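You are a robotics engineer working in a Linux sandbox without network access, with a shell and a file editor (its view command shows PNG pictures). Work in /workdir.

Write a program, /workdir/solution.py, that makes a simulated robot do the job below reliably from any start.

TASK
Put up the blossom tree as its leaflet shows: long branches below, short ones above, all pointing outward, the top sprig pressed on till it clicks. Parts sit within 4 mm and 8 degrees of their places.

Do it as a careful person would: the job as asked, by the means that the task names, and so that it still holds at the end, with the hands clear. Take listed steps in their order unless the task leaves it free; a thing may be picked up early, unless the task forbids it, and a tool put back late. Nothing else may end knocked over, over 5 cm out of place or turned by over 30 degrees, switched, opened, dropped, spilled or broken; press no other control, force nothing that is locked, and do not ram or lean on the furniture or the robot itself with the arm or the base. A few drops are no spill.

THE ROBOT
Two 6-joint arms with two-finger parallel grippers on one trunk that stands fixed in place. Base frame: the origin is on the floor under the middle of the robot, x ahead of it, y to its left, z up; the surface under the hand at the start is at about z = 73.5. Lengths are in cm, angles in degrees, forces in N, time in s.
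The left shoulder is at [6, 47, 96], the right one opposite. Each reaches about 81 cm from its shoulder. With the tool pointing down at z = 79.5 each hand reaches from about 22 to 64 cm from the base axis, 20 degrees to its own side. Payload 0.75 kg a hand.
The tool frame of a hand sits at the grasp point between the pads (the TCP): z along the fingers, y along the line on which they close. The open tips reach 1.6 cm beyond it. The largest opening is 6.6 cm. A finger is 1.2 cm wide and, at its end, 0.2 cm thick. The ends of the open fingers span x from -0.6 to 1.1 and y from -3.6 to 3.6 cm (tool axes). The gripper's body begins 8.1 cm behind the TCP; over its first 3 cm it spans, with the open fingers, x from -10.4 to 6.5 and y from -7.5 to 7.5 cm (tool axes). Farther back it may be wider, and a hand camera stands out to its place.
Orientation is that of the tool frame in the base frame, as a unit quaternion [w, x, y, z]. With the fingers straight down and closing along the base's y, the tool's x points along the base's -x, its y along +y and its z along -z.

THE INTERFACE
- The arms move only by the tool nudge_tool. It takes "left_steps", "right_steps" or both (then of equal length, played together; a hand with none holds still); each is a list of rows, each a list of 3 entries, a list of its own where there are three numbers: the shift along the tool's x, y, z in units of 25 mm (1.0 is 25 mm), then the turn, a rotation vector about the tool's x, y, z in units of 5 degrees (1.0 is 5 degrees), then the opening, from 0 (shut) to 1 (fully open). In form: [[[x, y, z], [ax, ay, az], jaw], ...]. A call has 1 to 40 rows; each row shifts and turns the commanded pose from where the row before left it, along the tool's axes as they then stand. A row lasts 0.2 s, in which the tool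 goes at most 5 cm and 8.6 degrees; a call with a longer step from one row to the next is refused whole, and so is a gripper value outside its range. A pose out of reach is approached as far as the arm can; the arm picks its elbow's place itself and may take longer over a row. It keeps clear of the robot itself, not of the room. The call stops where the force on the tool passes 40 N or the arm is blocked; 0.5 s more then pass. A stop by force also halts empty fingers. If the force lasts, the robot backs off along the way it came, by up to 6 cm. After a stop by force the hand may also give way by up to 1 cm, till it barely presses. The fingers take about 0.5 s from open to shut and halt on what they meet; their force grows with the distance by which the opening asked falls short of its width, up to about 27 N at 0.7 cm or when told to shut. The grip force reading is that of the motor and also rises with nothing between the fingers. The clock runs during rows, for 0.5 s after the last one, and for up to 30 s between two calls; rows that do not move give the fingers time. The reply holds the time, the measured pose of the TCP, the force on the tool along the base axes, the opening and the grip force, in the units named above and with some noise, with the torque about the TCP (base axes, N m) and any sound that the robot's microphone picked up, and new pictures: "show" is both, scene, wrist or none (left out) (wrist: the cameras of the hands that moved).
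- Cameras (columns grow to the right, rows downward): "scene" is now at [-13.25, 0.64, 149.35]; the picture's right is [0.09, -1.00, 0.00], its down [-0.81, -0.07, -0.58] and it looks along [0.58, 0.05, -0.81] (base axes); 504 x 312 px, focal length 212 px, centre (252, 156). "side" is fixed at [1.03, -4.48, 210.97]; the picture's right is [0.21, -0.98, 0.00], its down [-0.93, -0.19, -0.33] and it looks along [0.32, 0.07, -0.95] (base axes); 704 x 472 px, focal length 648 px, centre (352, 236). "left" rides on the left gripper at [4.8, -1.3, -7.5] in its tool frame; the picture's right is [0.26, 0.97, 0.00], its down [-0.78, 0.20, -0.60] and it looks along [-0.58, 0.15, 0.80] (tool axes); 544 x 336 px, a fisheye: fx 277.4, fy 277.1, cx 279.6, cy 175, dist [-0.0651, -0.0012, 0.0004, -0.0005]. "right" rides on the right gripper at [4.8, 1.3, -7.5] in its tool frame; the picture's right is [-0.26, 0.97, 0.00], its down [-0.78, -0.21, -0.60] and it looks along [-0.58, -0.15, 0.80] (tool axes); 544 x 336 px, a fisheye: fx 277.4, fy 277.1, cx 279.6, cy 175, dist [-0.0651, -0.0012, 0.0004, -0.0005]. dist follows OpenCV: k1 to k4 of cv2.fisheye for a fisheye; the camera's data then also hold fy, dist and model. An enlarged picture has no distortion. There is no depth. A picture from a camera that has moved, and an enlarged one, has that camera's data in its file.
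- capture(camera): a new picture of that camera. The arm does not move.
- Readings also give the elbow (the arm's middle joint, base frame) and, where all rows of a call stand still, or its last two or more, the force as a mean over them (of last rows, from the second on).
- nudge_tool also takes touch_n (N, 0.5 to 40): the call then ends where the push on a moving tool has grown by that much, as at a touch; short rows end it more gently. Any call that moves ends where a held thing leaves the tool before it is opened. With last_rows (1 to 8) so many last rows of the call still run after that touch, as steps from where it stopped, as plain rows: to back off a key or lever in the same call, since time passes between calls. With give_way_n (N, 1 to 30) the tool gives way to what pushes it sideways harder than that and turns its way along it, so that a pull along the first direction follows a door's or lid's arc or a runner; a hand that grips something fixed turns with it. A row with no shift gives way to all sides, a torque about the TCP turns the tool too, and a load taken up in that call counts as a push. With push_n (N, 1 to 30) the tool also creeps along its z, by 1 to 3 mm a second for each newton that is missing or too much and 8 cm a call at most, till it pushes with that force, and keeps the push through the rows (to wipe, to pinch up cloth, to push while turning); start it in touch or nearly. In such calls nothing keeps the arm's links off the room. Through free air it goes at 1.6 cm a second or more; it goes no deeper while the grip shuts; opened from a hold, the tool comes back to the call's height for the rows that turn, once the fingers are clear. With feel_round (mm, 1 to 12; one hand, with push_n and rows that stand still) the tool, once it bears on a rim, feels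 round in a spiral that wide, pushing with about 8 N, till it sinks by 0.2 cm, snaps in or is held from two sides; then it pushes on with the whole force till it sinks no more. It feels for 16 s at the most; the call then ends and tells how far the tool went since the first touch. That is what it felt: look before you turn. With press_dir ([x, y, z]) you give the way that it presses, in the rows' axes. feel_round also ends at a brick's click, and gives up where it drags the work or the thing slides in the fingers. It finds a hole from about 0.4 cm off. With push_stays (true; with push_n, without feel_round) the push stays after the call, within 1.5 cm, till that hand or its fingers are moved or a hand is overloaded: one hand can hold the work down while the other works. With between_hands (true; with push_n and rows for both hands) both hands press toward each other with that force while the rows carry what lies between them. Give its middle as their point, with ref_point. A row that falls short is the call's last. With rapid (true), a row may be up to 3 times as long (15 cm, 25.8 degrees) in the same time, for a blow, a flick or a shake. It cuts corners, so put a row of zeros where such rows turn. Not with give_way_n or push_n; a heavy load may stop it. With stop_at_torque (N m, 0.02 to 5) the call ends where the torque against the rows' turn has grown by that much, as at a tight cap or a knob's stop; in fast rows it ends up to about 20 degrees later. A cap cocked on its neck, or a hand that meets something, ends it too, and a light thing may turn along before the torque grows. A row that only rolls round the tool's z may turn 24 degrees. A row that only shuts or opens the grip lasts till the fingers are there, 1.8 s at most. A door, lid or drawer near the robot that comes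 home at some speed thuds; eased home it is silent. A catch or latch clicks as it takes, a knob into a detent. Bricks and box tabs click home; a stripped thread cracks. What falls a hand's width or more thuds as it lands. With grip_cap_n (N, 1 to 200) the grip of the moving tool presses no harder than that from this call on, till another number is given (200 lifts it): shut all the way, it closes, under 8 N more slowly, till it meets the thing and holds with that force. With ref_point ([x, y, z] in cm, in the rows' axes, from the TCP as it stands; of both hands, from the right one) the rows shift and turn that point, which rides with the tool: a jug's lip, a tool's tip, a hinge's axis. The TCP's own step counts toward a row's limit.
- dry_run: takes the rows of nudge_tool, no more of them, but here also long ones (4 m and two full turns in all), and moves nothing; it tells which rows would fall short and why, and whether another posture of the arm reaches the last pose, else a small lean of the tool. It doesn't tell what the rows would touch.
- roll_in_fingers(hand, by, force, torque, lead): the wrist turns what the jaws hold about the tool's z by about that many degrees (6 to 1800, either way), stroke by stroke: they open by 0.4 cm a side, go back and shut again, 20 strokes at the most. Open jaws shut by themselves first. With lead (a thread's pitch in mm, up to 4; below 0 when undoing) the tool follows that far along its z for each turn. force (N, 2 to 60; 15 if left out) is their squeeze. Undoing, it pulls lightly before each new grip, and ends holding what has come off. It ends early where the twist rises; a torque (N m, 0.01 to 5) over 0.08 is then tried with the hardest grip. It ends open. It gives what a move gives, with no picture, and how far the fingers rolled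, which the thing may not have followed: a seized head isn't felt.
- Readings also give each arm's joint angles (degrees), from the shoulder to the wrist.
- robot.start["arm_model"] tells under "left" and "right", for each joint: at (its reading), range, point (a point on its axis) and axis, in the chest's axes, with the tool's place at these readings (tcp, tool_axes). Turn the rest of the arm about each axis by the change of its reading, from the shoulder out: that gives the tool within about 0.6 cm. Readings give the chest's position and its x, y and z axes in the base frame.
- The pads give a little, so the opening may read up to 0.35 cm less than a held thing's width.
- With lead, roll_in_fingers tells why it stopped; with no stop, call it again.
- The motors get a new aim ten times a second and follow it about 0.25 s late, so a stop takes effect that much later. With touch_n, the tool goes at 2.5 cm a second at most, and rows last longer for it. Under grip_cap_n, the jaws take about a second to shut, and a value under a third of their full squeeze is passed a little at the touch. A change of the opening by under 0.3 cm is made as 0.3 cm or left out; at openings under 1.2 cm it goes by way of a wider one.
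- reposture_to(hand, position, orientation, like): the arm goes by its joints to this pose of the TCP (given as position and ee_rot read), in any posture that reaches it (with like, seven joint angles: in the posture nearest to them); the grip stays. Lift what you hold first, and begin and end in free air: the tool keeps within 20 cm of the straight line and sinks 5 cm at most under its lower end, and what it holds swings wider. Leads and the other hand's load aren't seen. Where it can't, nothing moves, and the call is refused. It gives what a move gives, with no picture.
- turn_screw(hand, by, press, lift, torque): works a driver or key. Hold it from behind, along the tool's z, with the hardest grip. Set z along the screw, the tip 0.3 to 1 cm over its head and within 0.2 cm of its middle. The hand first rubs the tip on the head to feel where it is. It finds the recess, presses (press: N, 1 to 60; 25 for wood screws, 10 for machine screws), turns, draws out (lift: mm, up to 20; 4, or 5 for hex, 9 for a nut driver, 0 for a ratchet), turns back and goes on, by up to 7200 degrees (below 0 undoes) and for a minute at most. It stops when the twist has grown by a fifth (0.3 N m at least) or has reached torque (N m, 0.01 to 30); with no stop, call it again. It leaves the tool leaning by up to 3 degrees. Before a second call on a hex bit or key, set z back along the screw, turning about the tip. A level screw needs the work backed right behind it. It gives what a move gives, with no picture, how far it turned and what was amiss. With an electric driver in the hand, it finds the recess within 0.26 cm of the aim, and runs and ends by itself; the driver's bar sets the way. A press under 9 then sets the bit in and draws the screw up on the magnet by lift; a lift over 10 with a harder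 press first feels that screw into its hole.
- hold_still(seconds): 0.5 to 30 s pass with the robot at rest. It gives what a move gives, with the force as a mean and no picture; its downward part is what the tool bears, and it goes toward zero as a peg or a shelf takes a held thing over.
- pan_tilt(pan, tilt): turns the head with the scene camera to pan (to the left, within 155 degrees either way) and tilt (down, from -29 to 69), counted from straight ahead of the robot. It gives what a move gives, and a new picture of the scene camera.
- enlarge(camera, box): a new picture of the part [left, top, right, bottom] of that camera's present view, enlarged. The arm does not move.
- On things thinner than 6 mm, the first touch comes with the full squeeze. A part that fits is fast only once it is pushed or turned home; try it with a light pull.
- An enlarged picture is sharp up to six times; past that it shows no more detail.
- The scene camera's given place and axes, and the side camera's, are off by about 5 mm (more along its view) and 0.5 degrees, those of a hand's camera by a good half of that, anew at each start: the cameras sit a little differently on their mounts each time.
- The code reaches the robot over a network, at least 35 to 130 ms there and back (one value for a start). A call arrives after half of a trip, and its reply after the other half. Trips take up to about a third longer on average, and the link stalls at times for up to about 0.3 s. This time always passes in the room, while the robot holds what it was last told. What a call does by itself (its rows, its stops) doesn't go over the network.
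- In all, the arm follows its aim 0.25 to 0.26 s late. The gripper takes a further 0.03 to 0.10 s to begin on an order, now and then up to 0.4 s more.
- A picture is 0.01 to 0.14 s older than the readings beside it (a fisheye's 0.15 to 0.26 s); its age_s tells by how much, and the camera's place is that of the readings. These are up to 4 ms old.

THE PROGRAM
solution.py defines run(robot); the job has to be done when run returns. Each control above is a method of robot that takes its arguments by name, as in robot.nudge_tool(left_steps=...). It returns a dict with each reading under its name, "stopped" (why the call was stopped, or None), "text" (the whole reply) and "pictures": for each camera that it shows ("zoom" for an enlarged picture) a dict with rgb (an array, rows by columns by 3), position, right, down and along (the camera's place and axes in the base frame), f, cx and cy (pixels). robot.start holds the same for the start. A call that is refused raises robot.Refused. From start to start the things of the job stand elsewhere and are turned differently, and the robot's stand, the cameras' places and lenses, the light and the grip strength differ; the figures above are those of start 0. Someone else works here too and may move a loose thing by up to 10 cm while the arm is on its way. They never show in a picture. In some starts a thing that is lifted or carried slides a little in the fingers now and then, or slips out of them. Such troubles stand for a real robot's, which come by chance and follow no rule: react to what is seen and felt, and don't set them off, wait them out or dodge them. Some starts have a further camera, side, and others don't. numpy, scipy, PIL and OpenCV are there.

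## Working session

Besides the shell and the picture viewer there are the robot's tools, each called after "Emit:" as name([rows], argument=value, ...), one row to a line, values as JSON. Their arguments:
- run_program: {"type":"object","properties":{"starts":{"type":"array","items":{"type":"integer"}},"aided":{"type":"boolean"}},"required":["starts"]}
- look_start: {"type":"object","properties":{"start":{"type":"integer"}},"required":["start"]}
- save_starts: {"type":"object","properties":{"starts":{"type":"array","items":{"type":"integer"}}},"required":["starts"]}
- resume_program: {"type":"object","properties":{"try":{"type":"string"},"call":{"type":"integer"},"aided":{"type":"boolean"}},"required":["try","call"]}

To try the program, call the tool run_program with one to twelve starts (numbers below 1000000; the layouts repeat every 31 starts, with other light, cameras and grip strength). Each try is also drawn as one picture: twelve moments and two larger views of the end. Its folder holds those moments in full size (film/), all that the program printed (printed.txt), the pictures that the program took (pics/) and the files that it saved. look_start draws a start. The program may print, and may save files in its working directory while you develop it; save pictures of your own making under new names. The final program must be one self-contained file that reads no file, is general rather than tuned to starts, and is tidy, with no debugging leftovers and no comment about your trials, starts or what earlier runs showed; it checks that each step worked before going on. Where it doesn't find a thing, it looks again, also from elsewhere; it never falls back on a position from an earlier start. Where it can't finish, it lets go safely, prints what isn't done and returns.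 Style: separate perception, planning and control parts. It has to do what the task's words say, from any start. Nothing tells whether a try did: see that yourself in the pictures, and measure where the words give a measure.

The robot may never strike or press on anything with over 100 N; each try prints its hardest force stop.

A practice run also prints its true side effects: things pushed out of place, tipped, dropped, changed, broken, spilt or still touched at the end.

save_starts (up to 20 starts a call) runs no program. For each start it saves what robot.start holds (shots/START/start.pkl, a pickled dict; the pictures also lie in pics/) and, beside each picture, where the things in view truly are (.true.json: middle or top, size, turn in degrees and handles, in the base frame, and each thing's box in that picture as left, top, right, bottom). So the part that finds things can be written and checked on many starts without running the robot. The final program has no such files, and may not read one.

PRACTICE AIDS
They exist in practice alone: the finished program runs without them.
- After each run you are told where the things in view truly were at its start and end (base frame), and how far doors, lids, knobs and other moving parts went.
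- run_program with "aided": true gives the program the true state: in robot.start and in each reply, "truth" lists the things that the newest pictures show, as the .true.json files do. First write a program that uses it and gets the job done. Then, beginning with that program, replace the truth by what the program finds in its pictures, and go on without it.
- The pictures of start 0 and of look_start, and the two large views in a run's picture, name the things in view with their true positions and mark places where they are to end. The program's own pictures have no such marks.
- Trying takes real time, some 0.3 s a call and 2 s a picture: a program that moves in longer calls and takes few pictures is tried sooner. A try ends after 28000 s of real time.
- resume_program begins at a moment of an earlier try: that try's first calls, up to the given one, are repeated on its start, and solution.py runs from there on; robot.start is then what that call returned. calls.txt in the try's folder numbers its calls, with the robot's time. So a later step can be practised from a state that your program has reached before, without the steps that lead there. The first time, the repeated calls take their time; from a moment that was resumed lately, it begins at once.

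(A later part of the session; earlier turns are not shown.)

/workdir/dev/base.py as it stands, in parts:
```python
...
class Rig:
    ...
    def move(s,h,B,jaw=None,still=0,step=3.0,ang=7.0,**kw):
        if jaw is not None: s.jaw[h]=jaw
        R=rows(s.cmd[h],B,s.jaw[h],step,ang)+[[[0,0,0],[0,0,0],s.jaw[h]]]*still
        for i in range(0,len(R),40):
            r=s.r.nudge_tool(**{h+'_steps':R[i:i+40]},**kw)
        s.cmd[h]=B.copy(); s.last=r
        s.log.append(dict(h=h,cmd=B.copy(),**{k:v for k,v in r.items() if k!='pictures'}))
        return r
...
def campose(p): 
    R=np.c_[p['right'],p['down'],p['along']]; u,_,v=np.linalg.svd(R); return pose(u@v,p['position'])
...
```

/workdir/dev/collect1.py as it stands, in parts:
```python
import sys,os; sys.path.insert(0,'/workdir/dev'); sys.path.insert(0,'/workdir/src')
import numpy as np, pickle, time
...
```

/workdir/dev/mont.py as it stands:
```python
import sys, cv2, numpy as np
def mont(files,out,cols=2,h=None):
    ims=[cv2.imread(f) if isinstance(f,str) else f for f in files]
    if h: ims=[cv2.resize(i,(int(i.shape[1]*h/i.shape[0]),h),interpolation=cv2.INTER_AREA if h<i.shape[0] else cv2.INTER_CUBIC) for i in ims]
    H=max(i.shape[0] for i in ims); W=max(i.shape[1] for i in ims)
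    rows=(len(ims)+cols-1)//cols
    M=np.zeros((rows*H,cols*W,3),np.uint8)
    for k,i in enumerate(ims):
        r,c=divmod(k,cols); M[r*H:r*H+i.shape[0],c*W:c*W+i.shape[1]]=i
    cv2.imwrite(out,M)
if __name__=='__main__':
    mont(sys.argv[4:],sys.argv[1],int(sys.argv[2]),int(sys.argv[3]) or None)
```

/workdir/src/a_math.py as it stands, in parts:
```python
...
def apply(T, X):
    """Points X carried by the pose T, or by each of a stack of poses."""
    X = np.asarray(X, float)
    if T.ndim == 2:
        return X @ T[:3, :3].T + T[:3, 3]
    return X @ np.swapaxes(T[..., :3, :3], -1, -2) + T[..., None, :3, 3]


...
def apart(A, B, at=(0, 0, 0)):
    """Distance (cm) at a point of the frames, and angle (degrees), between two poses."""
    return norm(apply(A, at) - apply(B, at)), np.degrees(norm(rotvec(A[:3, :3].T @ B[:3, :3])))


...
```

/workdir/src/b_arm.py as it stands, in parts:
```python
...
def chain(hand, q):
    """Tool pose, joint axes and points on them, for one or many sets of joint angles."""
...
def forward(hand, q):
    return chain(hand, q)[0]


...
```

View /tmp/m.png

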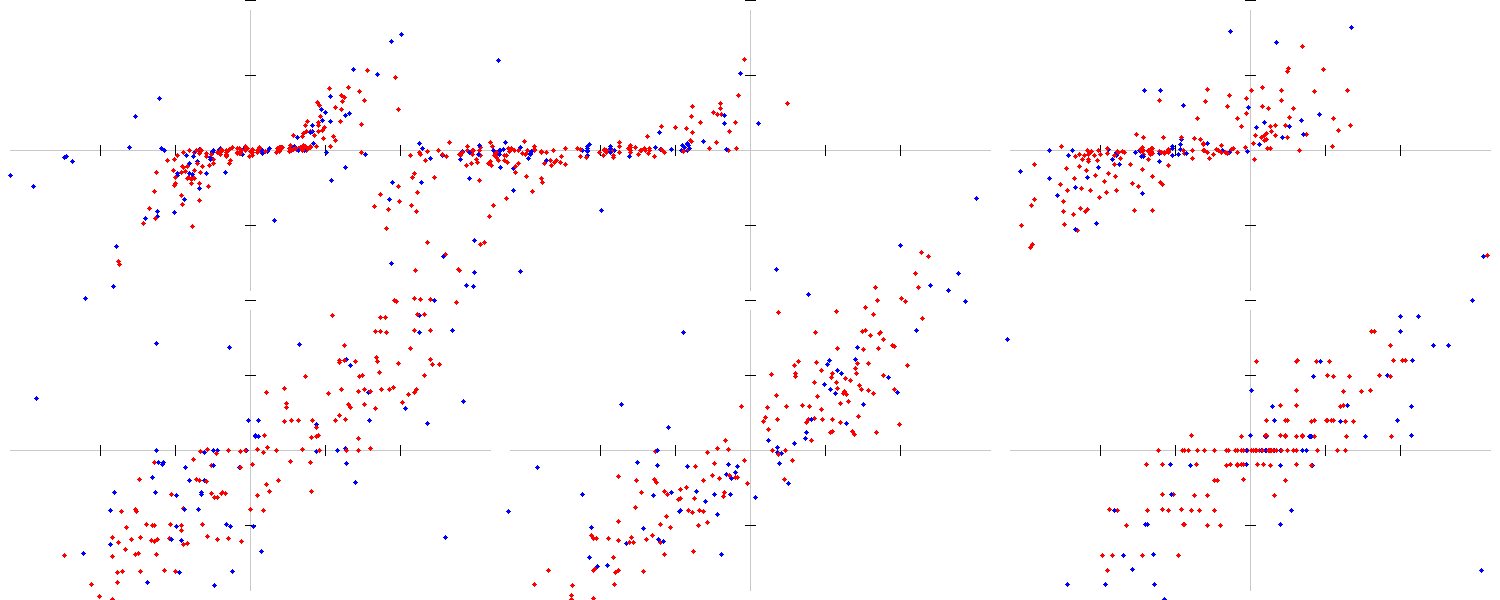

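```bash
cd /workdir; cat > /tmp/t.py <<'E'
import pickle,glob,sys; sys.path.insert(0,'src')
from b_arm import *
np.set_printoptions(precision=2,suppress=True,linewidth=170)
d=np.degrees
def load(h,q):
    T,ax,P=chain(h,q); pts=[P[2],P[3],apply(T,[-1,0,-12])]; first=[2,3,6]
    return np.array([[ (np.cross(p-P[j],[0,0,-1])@ax[j])/100*(j<f) for p,f in zip(pts,first)] for j in range(6)])
R=[]
for i,f in enumerate(sorted(glob.glob('runs/009*/data.pkl'))):
    for h,n,a0,r0,a1,r1,t in pickle.load(open(f,'rb'))['log']:
        if n==1: R.append((i,h=='left',d(r1-r0),d(a1-r1),load(h,r1)))
for j in range(6):
  for big in (1,0):
    for s in (1,-1):
        S=[r for r in R if (r[2][j]*s>2 if big else .1<r[2][j]*s<1)]
        if len(S)<8: continue
        A=np.array([np.r_[1,r[4][j]@[1.2,1.0,1.0]] for r in S]); y=np.array([r[3][j] for r in S])
        x=np.linalg.lstsq(A,y,rcond=None)[0]; e=y-A@x
        g=np.array([r[0]*2+r[1] for r in S]); m=np.array([np.median(e[g==k]) if (g==k).any() else np.nan for k in range(12)])
        print(j+1,'big' if big else 'sml',s,len(S),x,'sd %.2f within %.2f'%(e.std(),(e-m[g]).std()),'load %.2f..%.2f'%(A[:,1].min(),A[:,1].max()),m if big else '')
E
python3 /tmp/t.py
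```

```text
1 big 1 87 [0.17 0.  ] sd 0.22 within 0.19 load 0.00..0.00 [ 0.14 -0.01  0.1   0.    0.03  0.09  0.22 -0.07  0.05 -0.2   0.05  0.03]
1 big -1 73 [-0.28  0.  ] sd 0.41 within 0.41 load 0.00..0.00 [-0.05  0.17  0.11  0.05  0.04  0.08  0.03  0.1   0.11  0.08 -0.1   0.07]
1 sml 1 54 [0.24 0.  ] sd 0.26 within 0.19 load 0.00..0.00 
1 sml -1 54 [-0.27  0.  ] sd 0.29 within 0.18 load 0.00..0.00 
2 big 1 91 [ 0.12 -0.5 ] sd 0.22 within 0.20 load 0.56..1.59 [-0.1   0.02  0.02  0.1   0.   -0.09 -0.17  0.02 -0.11  0.08 -0.09  0.09]
2 big -1 73 [-0.31 -1.31] sd 0.21 within 0.19 load 0.28..1.56 [-0.25  0.09 -0.04  0.17  0.11 -0.02 -0.12  0.14  0.05  0.25 -0.13  0.03]
2 sml 1 26 [ 0.1  -0.58] sd 0.31 within 0.23 load 0.70..1.58 
2 sml -1 45 [-0.35 -1.25] sd 0.26 within 0.21 load 0.70..1.53 
3 big 1 71 [-0.55  1.18] sd 0.82 within 0.73 load 0.37..0.66 [ 0.03 -0.45 -0.09 -0.25 -0.16 -0.06 -0.07  0.41 -0.23 -0.11  0.11 -0.01]
3 big -1 89 [-0.43 -1.01] sd 0.42 within 0.40 load 0.37..0.65 [ 0.11 -0.18  0.08 -0.08 -0.08  0.02 -0.09  0.23  0.14 -0.08  0.08 -0.02]
3 sml 1 62 [-3.08  6.15] sd 1.46 within 0.82 load 0.45..0.66 
3 sml -1 55 [-1.25  1.13] sd 0.77 within 0.67 load 0.43..0.66 
4 big 1 93 [ 0.19 -7.28] sd 0.36 within 0.33 load -0.06..0.06 [-0.14 -0.08  0.28 -0.1   0.03 -0.19 -0.07  0.18 -0.04 -0.1  -0.04 -0.01]
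4 big -1 85 [-0.07 -5.71] sd 0.24 within 0.23 load -0.06..0.06 [ 0.07 -0.06 -0.19 -0.05  0.02  0.    0.08 -0.01  0.04  0.03  0.01  0.1 ]
4 sml 1 75 [ 0.16 -8.35] sd 0.32 within 0.28 load -0.06..0.05 
4 sml -1 92 [-0.07 -7.63] sd 0.40 within 0.36 load -0.06..0.05 
5 big 1 96 [-0.08 -5.42] sd 0.72 within 0.66 load -0.07..0.06 [ 0.14 -0.    0.16  0.29  0.08  0.21  0.35 -0.23  0.11  0.04 -0.06  0.16]
5 big -1 77 [-0.1  -5.17] sd 0.52 within 0.49 load -0.06..0.07 [ 0.05  0.2  -0.07  0.09  0.07  0.02  0.25 -0.11 -0.07 -0.06 -0.04  0.17]
5 sml 1 98 [-0.02 -4.06] sd 0.76 within 0.44 load -0.06..0.07 
5 sml -1 92 [-0.24 -3.06] sd 0.68 within 0.53 load -0.06..0.07 
6 big 1 88 [ 0.29 -0.96] sd 0.55 within 0.54 load -0.01..0.01 [ 0.03  0.12 -0.11  0.11  0.01  0.09  0.18  0.02  0.21 -0.14  0.08 -0.12]
6 big -1 90 [-0.32 -9.82] sd 0.47 within 0.38 load -0.01..0.01 [-0.25  0.22  0.33 -0.07 -0.02  0.14 -0.03 -1.13 -0.02  0.03  0.06 -0.02]
6 sml 1 66 [ 0.22 -1.13] sd 0.43 within 0.38 load -0.01..0.01 
6 sml -1 56 [ -0.08 -28.04] sd 0.90 within 0.88 load -0.01..0.01 
```

```bash
cd /workdir; cat >> /tmp/t.py <<'E'
print('----')
def pred(r,s):
    g=r@[1.2,1,1]; return np.array([.25*s[0],-.1+.2*s[1]+g[1]*(-.9+.4*s[1]),.15*s[2]+g[2]*(-.9+.6*s[2]),.12*s[3]-7*g[3],.05*s[4]-4.5*g[4],.2*s[5]])
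E=[]
for i,f in enumerate(sorted(glob.glob('runs/009*/data.pkl'))):
    for k,(h,n,a0,r0,a1,r1,t) in enumerate(pickle.load(open(f,'rb'))['log']):
        if n==1 and np.abs(r1-r0).max()>.1:
            e=d(a1-r1)-pred(load(h,r1),np.sign(r1-r0)); E.append(np.where(np.abs(r1-r0)>.03,e,np.nan))
            if np.nanmax(np.abs(E[-1]))>1.0: print(i,k,h[0],d(a1).round(),e,np.round(apart(forward(h,a1),forward(h,r1)),1))
E=np.array(E); print(np.nanmedian(E,0),1.48*np.nanmedian(np.abs(E-np.nanmedian(E,0)),0))
E
python3 /tmp/t.py | sed -n '/----/,$p'
```

```text
----
0 85 r [42. 41. 63. 39. 49. 59.] [-0.09 -0.62  1.23  0.23 -0.51 -0.49] [3.1 3.5]
1 11 l [ 45.   5. 140.  33. -19.  34.] [ 0.1   0.02 -0.27  1.19  0.21 -0.96] [1.  1.3]
3 19 l [ 36.  51.  41.  14.  67. 169.] [ 0.07 -0.84  1.78  0.12 -0.58  0.09] [1.3 1.6]
3 21 l [25. 48. 56. 42. 98. 17.] [-0.11 -0.51  1.07  0.14 -0.44 -0.01] [2.4 2.8]
3 31 l [ 30.  47.  59.  11.  49. -92.] [-0.64  0.71  2.93  1.41 -4.01 -2.15] [1.5 1.6]
3 32 l [ 39.  37.  69.  45.  65. -92.] [-1.36  0.14  4.84  2.32 -2.9  -4.34] [0.9 2.4]
3 41 l [  2. -31. 115.  -2.  84.   6.] [-3.09  0.19  4.31  0.83 -4.19 -2.81] [2.3 0.5]
5 2 l [ 23.  32.  88.  14.  21. -30.] [-0.01  0.18 -1.03 -0.81  0.72  0.65] [1.9 1.9]
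5 5 l [ 48.  62.  36. -52.  60.  85.] [-0.03  0.58 -1.35  0.08  0.71 -0.2 ] [1.8 2.1]
[-0.02  0.01  0.    0.05 -0.02  0.02] [0.18 0.21 0.29 0.18 0.26 0.29]
```

```bash
cd /workdir; sed -n 40,62p runs/009_start17/calls.txt | cut -c1-200; cat >> /tmp/t.py <<'E'
print('====')
for k,(h,n,a0,r0,a1,r1,t) in enumerate(pickle.load(open('runs/009_start17/data.pkl','rb'))['log']):
    if 18<=k<=33: print(k,n,t,d(a1).round(),d(a1-r1)-pred(load(h,r1),np.sign(r1-r0)),forward(h,r1)[:3,3])
E
python3 /tmp/t.py | sed -n '/====/,$p'
```

```text
40 56.3 s nudge_tool
41 56.4 s enlarge
42 62.6 s nudge_tool
43 62.7 s enlarge
44 64.5 s nudge_tool
45 64.5 s enlarge
46 66.9 s nudge_tool
47 67.0 s enlarge
48 71.4 s nudge_tool
49 71.5 s enlarge
50 75.5 s nudge_tool
51 76.5 s nudge_tool
52 77.5 s nudge_tool
53 78.5 s nudge_tool
54 79.5 s nudge_tool
55 80.5 s nudge_tool
56 81.4 s nudge_tool
57 81.5 s enlarge
58 83.9 s nudge_tool
59 84.0 s enlarge
60 86.2 s nudge_tool
61 87.1 s nudge_tool
62 88.1 s nudge_tool
====
18 1 53.5 [ 57.  44.  50. -13.  78. 128.] [ 0.62  0.06 -0.08  0.19 -0.02  0.2 ] [41.42  2.   89.24]
19 1 56.3 [ 36.  51.  41.  14.  67. 169.] [ 0.07 -0.84  1.78  0.12 -0.58  0.09] [55.18  5.8  89.65]
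20 3 62.6 [ 27.  54.  57.  39.  94. -14.] [ 0.48  0.2  -0.56 -0.27  0.06  0.17] [43.72 13.75 83.85]
21 1 64.5 [25. 48. 56. 42. 98. 17.] [-0.11 -0.51  1.07  0.14 -0.44 -0.01] [44.5  14.14 88.22]
22 1 66.9 [ 53.  47.  44.  13. 108.  80.] [-0.44  0.05  0.39  0.04 -0.11  0.19] [31.75  4.62 91.36]
23 3 71.4 [ 83.  53.  61. -41.  86.  40.] [-0.93  0.87  3.02  0.75 -3.32  3.02] [24.67 -1.7  84.53]
24 5 75.5 [ 64.  44.  59. -37.  77. -34.] [-0.77 -0.25  5.66 -0.11 -3.75  2.73] [40.08  1.57 90.41]
25 1 76.5 [ 64.  42.  57. -37.  79. -35.] [-0.87 -0.96  6.24 -0.06 -4.32  2.55] [40.21  1.75 93.08]
26 1 77.5 [ 64.  43.  59. -36.  78. -35.] [-0.95 -1.12  5.27  0.27 -4.53  2.38] [40.14  2.03 92.18]
27 1 78.5 [ 64.  42.  59. -37.  77. -35.] [-0.94 -0.57  5.32 -0.09 -4.15  2.74] [40.31  1.77 92.53]
28 1 79.5 [ 63.  43.  59. -37.  78. -35.] [-0.94 -0.95  5.2   0.26 -4.72  2.45] [40.2   2.21 92.26]
29 1 80.5 [ 64.  43.  60. -37.  77. -35.] [-0.87 -1.65  5.09  0.16 -4.18  2.45] [40.31  1.85 92.05]
30 1 81.4 [ 64.  42.  60. -37.  77. -35.] [-0.83 -0.68  5.14 -0.13 -4.21  2.45] [40.24  2.09 92.07]
31 1 83.9 [ 30.  47.  59.  11.  49. -92.] [-0.64  0.71  2.93  1.41 -4.01 -2.15] [58.62 11.87 86.9 ]
32 1 86.2 [ 39.  37.  69.  45.  65. -92.] [-1.36  0.14  4.84  2.32 -2.9  -4.34] [41.37  1.15 93.01]
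33 1 87.1 [ 38.  37.  70.  45.  67. -94.] [-1.13  0.41  4.17  1.78 -2.64 -4.05] [41.36  1.91 93.58]
```

```bash
cd /workdir; ls runs/009_start17/film; python3 -c "
import cv2,pickle
a=cv2.imread('runs/009_start17/film.png'); print(a.shape)
cv2.imwrite('/tmp/m.png',cv2.resize(a,None,fx=.75,fy=.75,interpolation=cv2.INTER_AREA))"
```

```text
00_0s.png
01_10s.png
02_34s.png
03_45s.png
04_56s.png
05_76s.png
06_87s.png
07_112s.png
08_126s.png
09_148s.png
10_179s.png
11_191s.png
(1000, 1280, 3)
```

View /tmp/m.png

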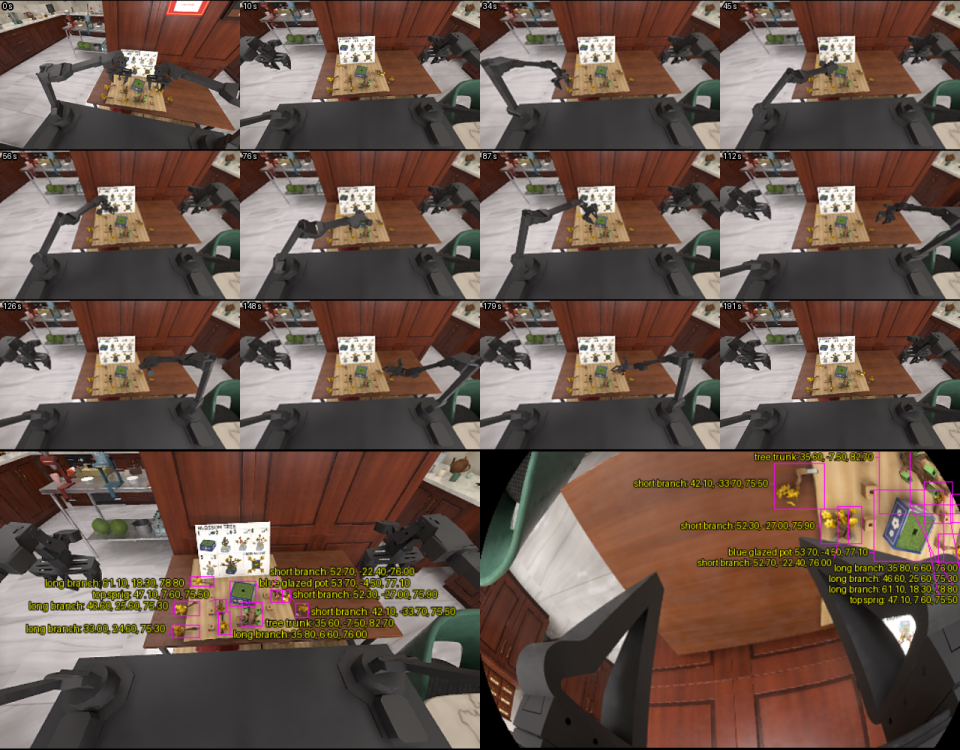

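```bash
cd /workdir; cat > dev/data.py <<'E'
import pickle,glob,sys; sys.path.insert(0,'/workdir/src'); sys.path.insert(0,'/workdir/dev')
import numpy as np, cv2
def load(s):
    f=sorted(glob.glob(f'/workdir/runs/0[01][0-9]_start{s}/data.pkl'))[-1]; D=pickle.load(open(f,'rb'))
    for v in D['views']: v['pic']['rgb']=cv2.imdecode(v.pop('png'),1)
    return D
def mosaic(D):
    T=[v['pic'] for v in D['views'] if v['name']=='tile']; f=T[0]['f']
    lo=np.min([[-p['cx'],-p['cy']] for p in T],0); hi=np.max([[p['rgb'].shape[1]-p['cx'],p['rgb'].shape[0]-p['cy']] for p in T],0)
    size=tuple(np.floor(hi-lo).astype(int)); out=np.zeros(size[::-1]+(3,),np.uint8)
    for p in T:
        k=f/p['f']; M=np.array([[k,0,-lo[0]-k*p['cx']+.5*k-.5],[0,k,-lo[1]-k*p['cy']+.5*k-.5]])
        cv2.warpAffine(p['rgb'],M,size,out,cv2.INTER_LINEAR,cv2.BORDER_TRANSPARENT)
    return {**T[0],'rgb':out,'cx':-lo[0],'cy':-lo[1]}
E
python3 - <<'E'
import sys; sys.path.insert(0,'/workdir/dev')
from data import *
import base
from a_math import *
D=load(17); m=mosaic(D); print(m['rgb'].shape,m['f'],sum(v['name']=='tile' for v in D['views'])); cv2.imwrite('/tmp/m.png',m['rgb'][:,:,::-1])
def edge(p,cols):
    im=p['rgb'].astype(int); C=base.campose(p); out=[]
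    for c in cols:
        col=im[:,c]; dark=(col.max(1)<90)&(np.abs(col[:,0]-col[:,2])<10); r=len(col)-1
        while dark[r-3:r+1].any(): r-=1
        out.append(C[:3,:3]@[(c+.5-p['cx'])/p['f'],(r+1-p['cy'])/p['f'],1])
    return C[:3,3],np.array(out)
for s in (0,3,5,9):
    st=pickle.load(open(f'/workdir/shots/{s}/start.pkl','rb'))
    for cam,cols in (('scene',[230,250,270]),('side',[200,230,260])):
        o,d=edge(st['pictures'][cam],cols); print(s,cam,[[round(float(o[0]+x[0]*(z-o[2])/x[2]),1) for z in (78,83.3)] for x in d])
E
```

```text
(528, 1094, 3) 908.9 6
0 scene [[-14.6, -14.5], [-12.9, -12.9], [-13.1, -13.1]]
0 side [[18.6, 17.9], [18.6, 17.9], [18.7, 18.0]]
3 scene [[20.4, 18.0], [20.6, 18.1], [20.4, 18.0]]
3 side [[17.5, 17.9], [17.4, 17.8], [17.2, 17.6]]
5 scene [[19.4, 17.0], [19.2, 16.8], [19.4, 17.0]]
5 side [[17.9, 18.4], [18.0, 18.6], [22.9, 23.2]]
9 scene [[20.4, 17.9], [20.2, 17.7], [20.3, 17.9]]
9 side [[18.1, 18.5], [18.1, 18.5], [19.1, 19.5]]
```

View /tmp/m.png

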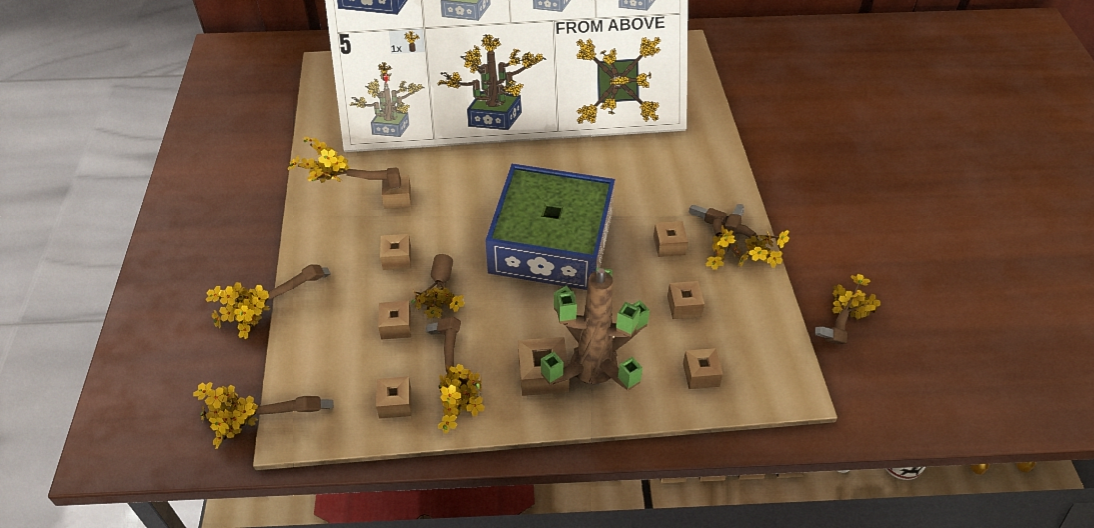

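```bash
cd /workdir; cat > /tmp/t.py <<'E'
import sys; sys.path.insert(0,'/workdir/dev')
from data import *
from mont import mont
def feats(rgb):
    L=np.log(cv2.GaussianBlur(rgb.astype(np.float32),(0,0),1.5)+4); return L[...,0]-L[...,1],L[...,2]-L[...,1],L[...,1]
ims=[];sub=[]
for s,idx in ((17,[9,30]),(12,[8,33]),(4,[31]),(19,[20]),(16,[38]),(10,[33])):
    D=load(s)
    for i in idx:
        v=D['views'][i]; rgb=v['pic']['rgb']; r,b,l=feats(rgb)
        ims.append(rgb[:,:,::-1]); sub.append(np.clip(np.dstack([128+(r+b)*400,128+(l-4.5)*70,128+(r-b-.7)*200]),0,255).astype(np.uint8))
mont(ims[:4]+sub[:4]+ims[4:]+sub[4:],'/tmp/m.png',4,330)
for s in (4,10,12,13,16,17,19):
    D=load(s); o={}
    for v in D['views']:
        r,b,l=feats(v['pic']['rgb']); m=(r+b<-.05)&(r+b>-.45)&(r>.05)&(b>-.8)&(l>4)
        if m.mean()>.3: o.setdefault(v['cam'],[]).append([np.median(r[m]),np.median(b[m]),np.median(l[m])])
    print(s,{k:(np.mean(x,0).round(2).tolist(),np.std(x,0).round(2).tolist()) for k,x in ((k,np.array(x,float)) for k,x in o.items())})
E
python3 /tmp/t.py
```

```text
4 {'scene': ([0.25, -0.38, 4.65], [0.01, 0.0, 0.14]), 'left': ([0.24, -0.39, 4.75], [0.01, 0.01, 0.08]), 'right': ([0.22, -0.38, 4.63], [0.01, 0.01, 0.12])}
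10 {'scene': ([0.22, -0.35, 4.75], [0.0, 0.0, 0.02]), 'left': ([0.26, -0.38, 4.73], [0.01, 0.01, 0.06]), 'right': ([0.24, -0.36, 4.77], [0.01, 0.01, 0.05])}
12 {'scene': ([0.17, -0.31, 4.77], [0.01, 0.0, 0.03]), 'left': ([0.14, -0.3, 4.71], [0.0, 0.01, 0.07]), 'right': ([0.2, -0.33, 4.76], [0.01, 0.01, 0.07])}
13 {'scene': ([0.23, -0.35, 4.75], [0.01, 0.01, 0.05]), 'left': ([0.17, -0.3, 4.72], [0.01, 0.01, 0.06]), 'right': ([0.2, -0.32, 4.71], [0.01, 0.01, 0.06])}
16 {'scene': ([0.23, -0.38, 4.82], [0.02, 0.02, 0.08]), 'left': ([0.26, -0.4, 4.71], [0.01, 0.01, 0.08]), 'right': ([0.24, -0.36, 4.73], [0.01, 0.01, 0.05])}
17 {'scene': ([0.2, -0.34, 4.82], [0.01, 0.0, 0.06]), 'left': ([0.22, -0.33, 4.84], [0.01, 0.01, 0.06]), 'right': ([0.23, -0.34, 4.82], [0.01, 0.01, 0.08])}
19 {'scene': ([0.23, -0.37, 4.6], [0.01, 0.0, 0.03]), 'left': ([0.24, -0.38, 4.68], [0.01, 0.01, 0.07]), 'right': ([0.32, -0.42, 4.62], [0.01, 0.01, 0.04])}
```

View /tmp/m.png

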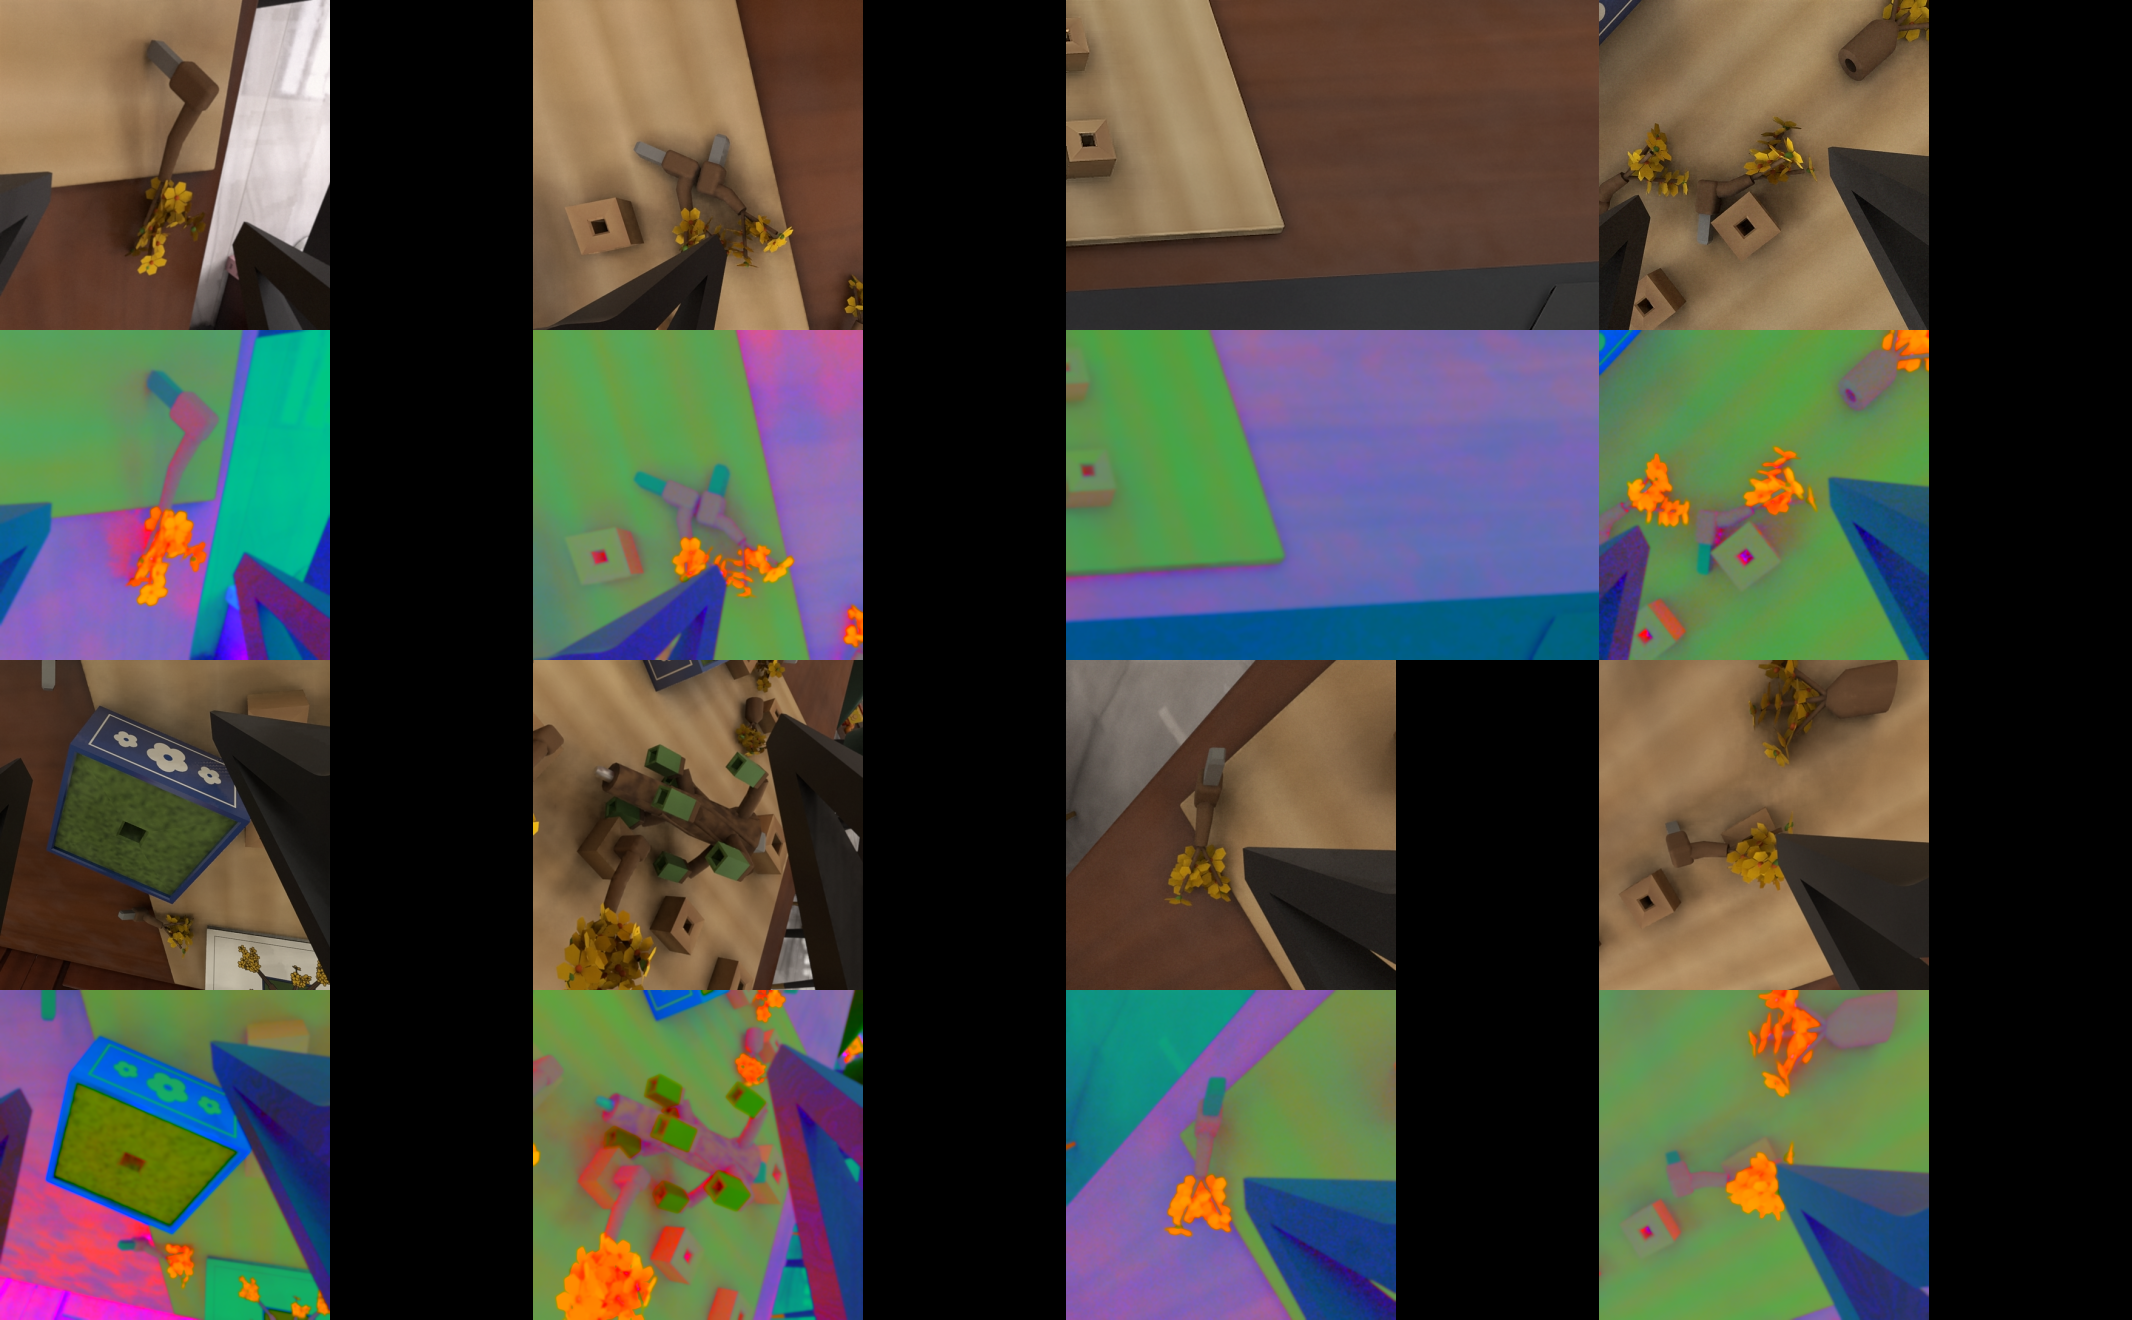

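```bash
cd /workdir; cat > /tmp/t.py <<'E'
import sys; sys.path.insert(0,'/workdir/dev')
from data import *
from mont import mont
ims=[]
for s,k in ((19,[0,2,4]),(17,[1]),(13,[2]),(12,[4])):
    D=load(s); V=[v for v in D['views'] if 'trunk' in v['name']]
    ims+=[np.clip(V[i]['pic']['rgb'][50:500,50:500,::-1]*1.4,0,255).astype(np.uint8) for i in k]
mont(ims,'/tmp/m.png',3)
E
python3 /tmp/t.py
```

```text
(no output)
```

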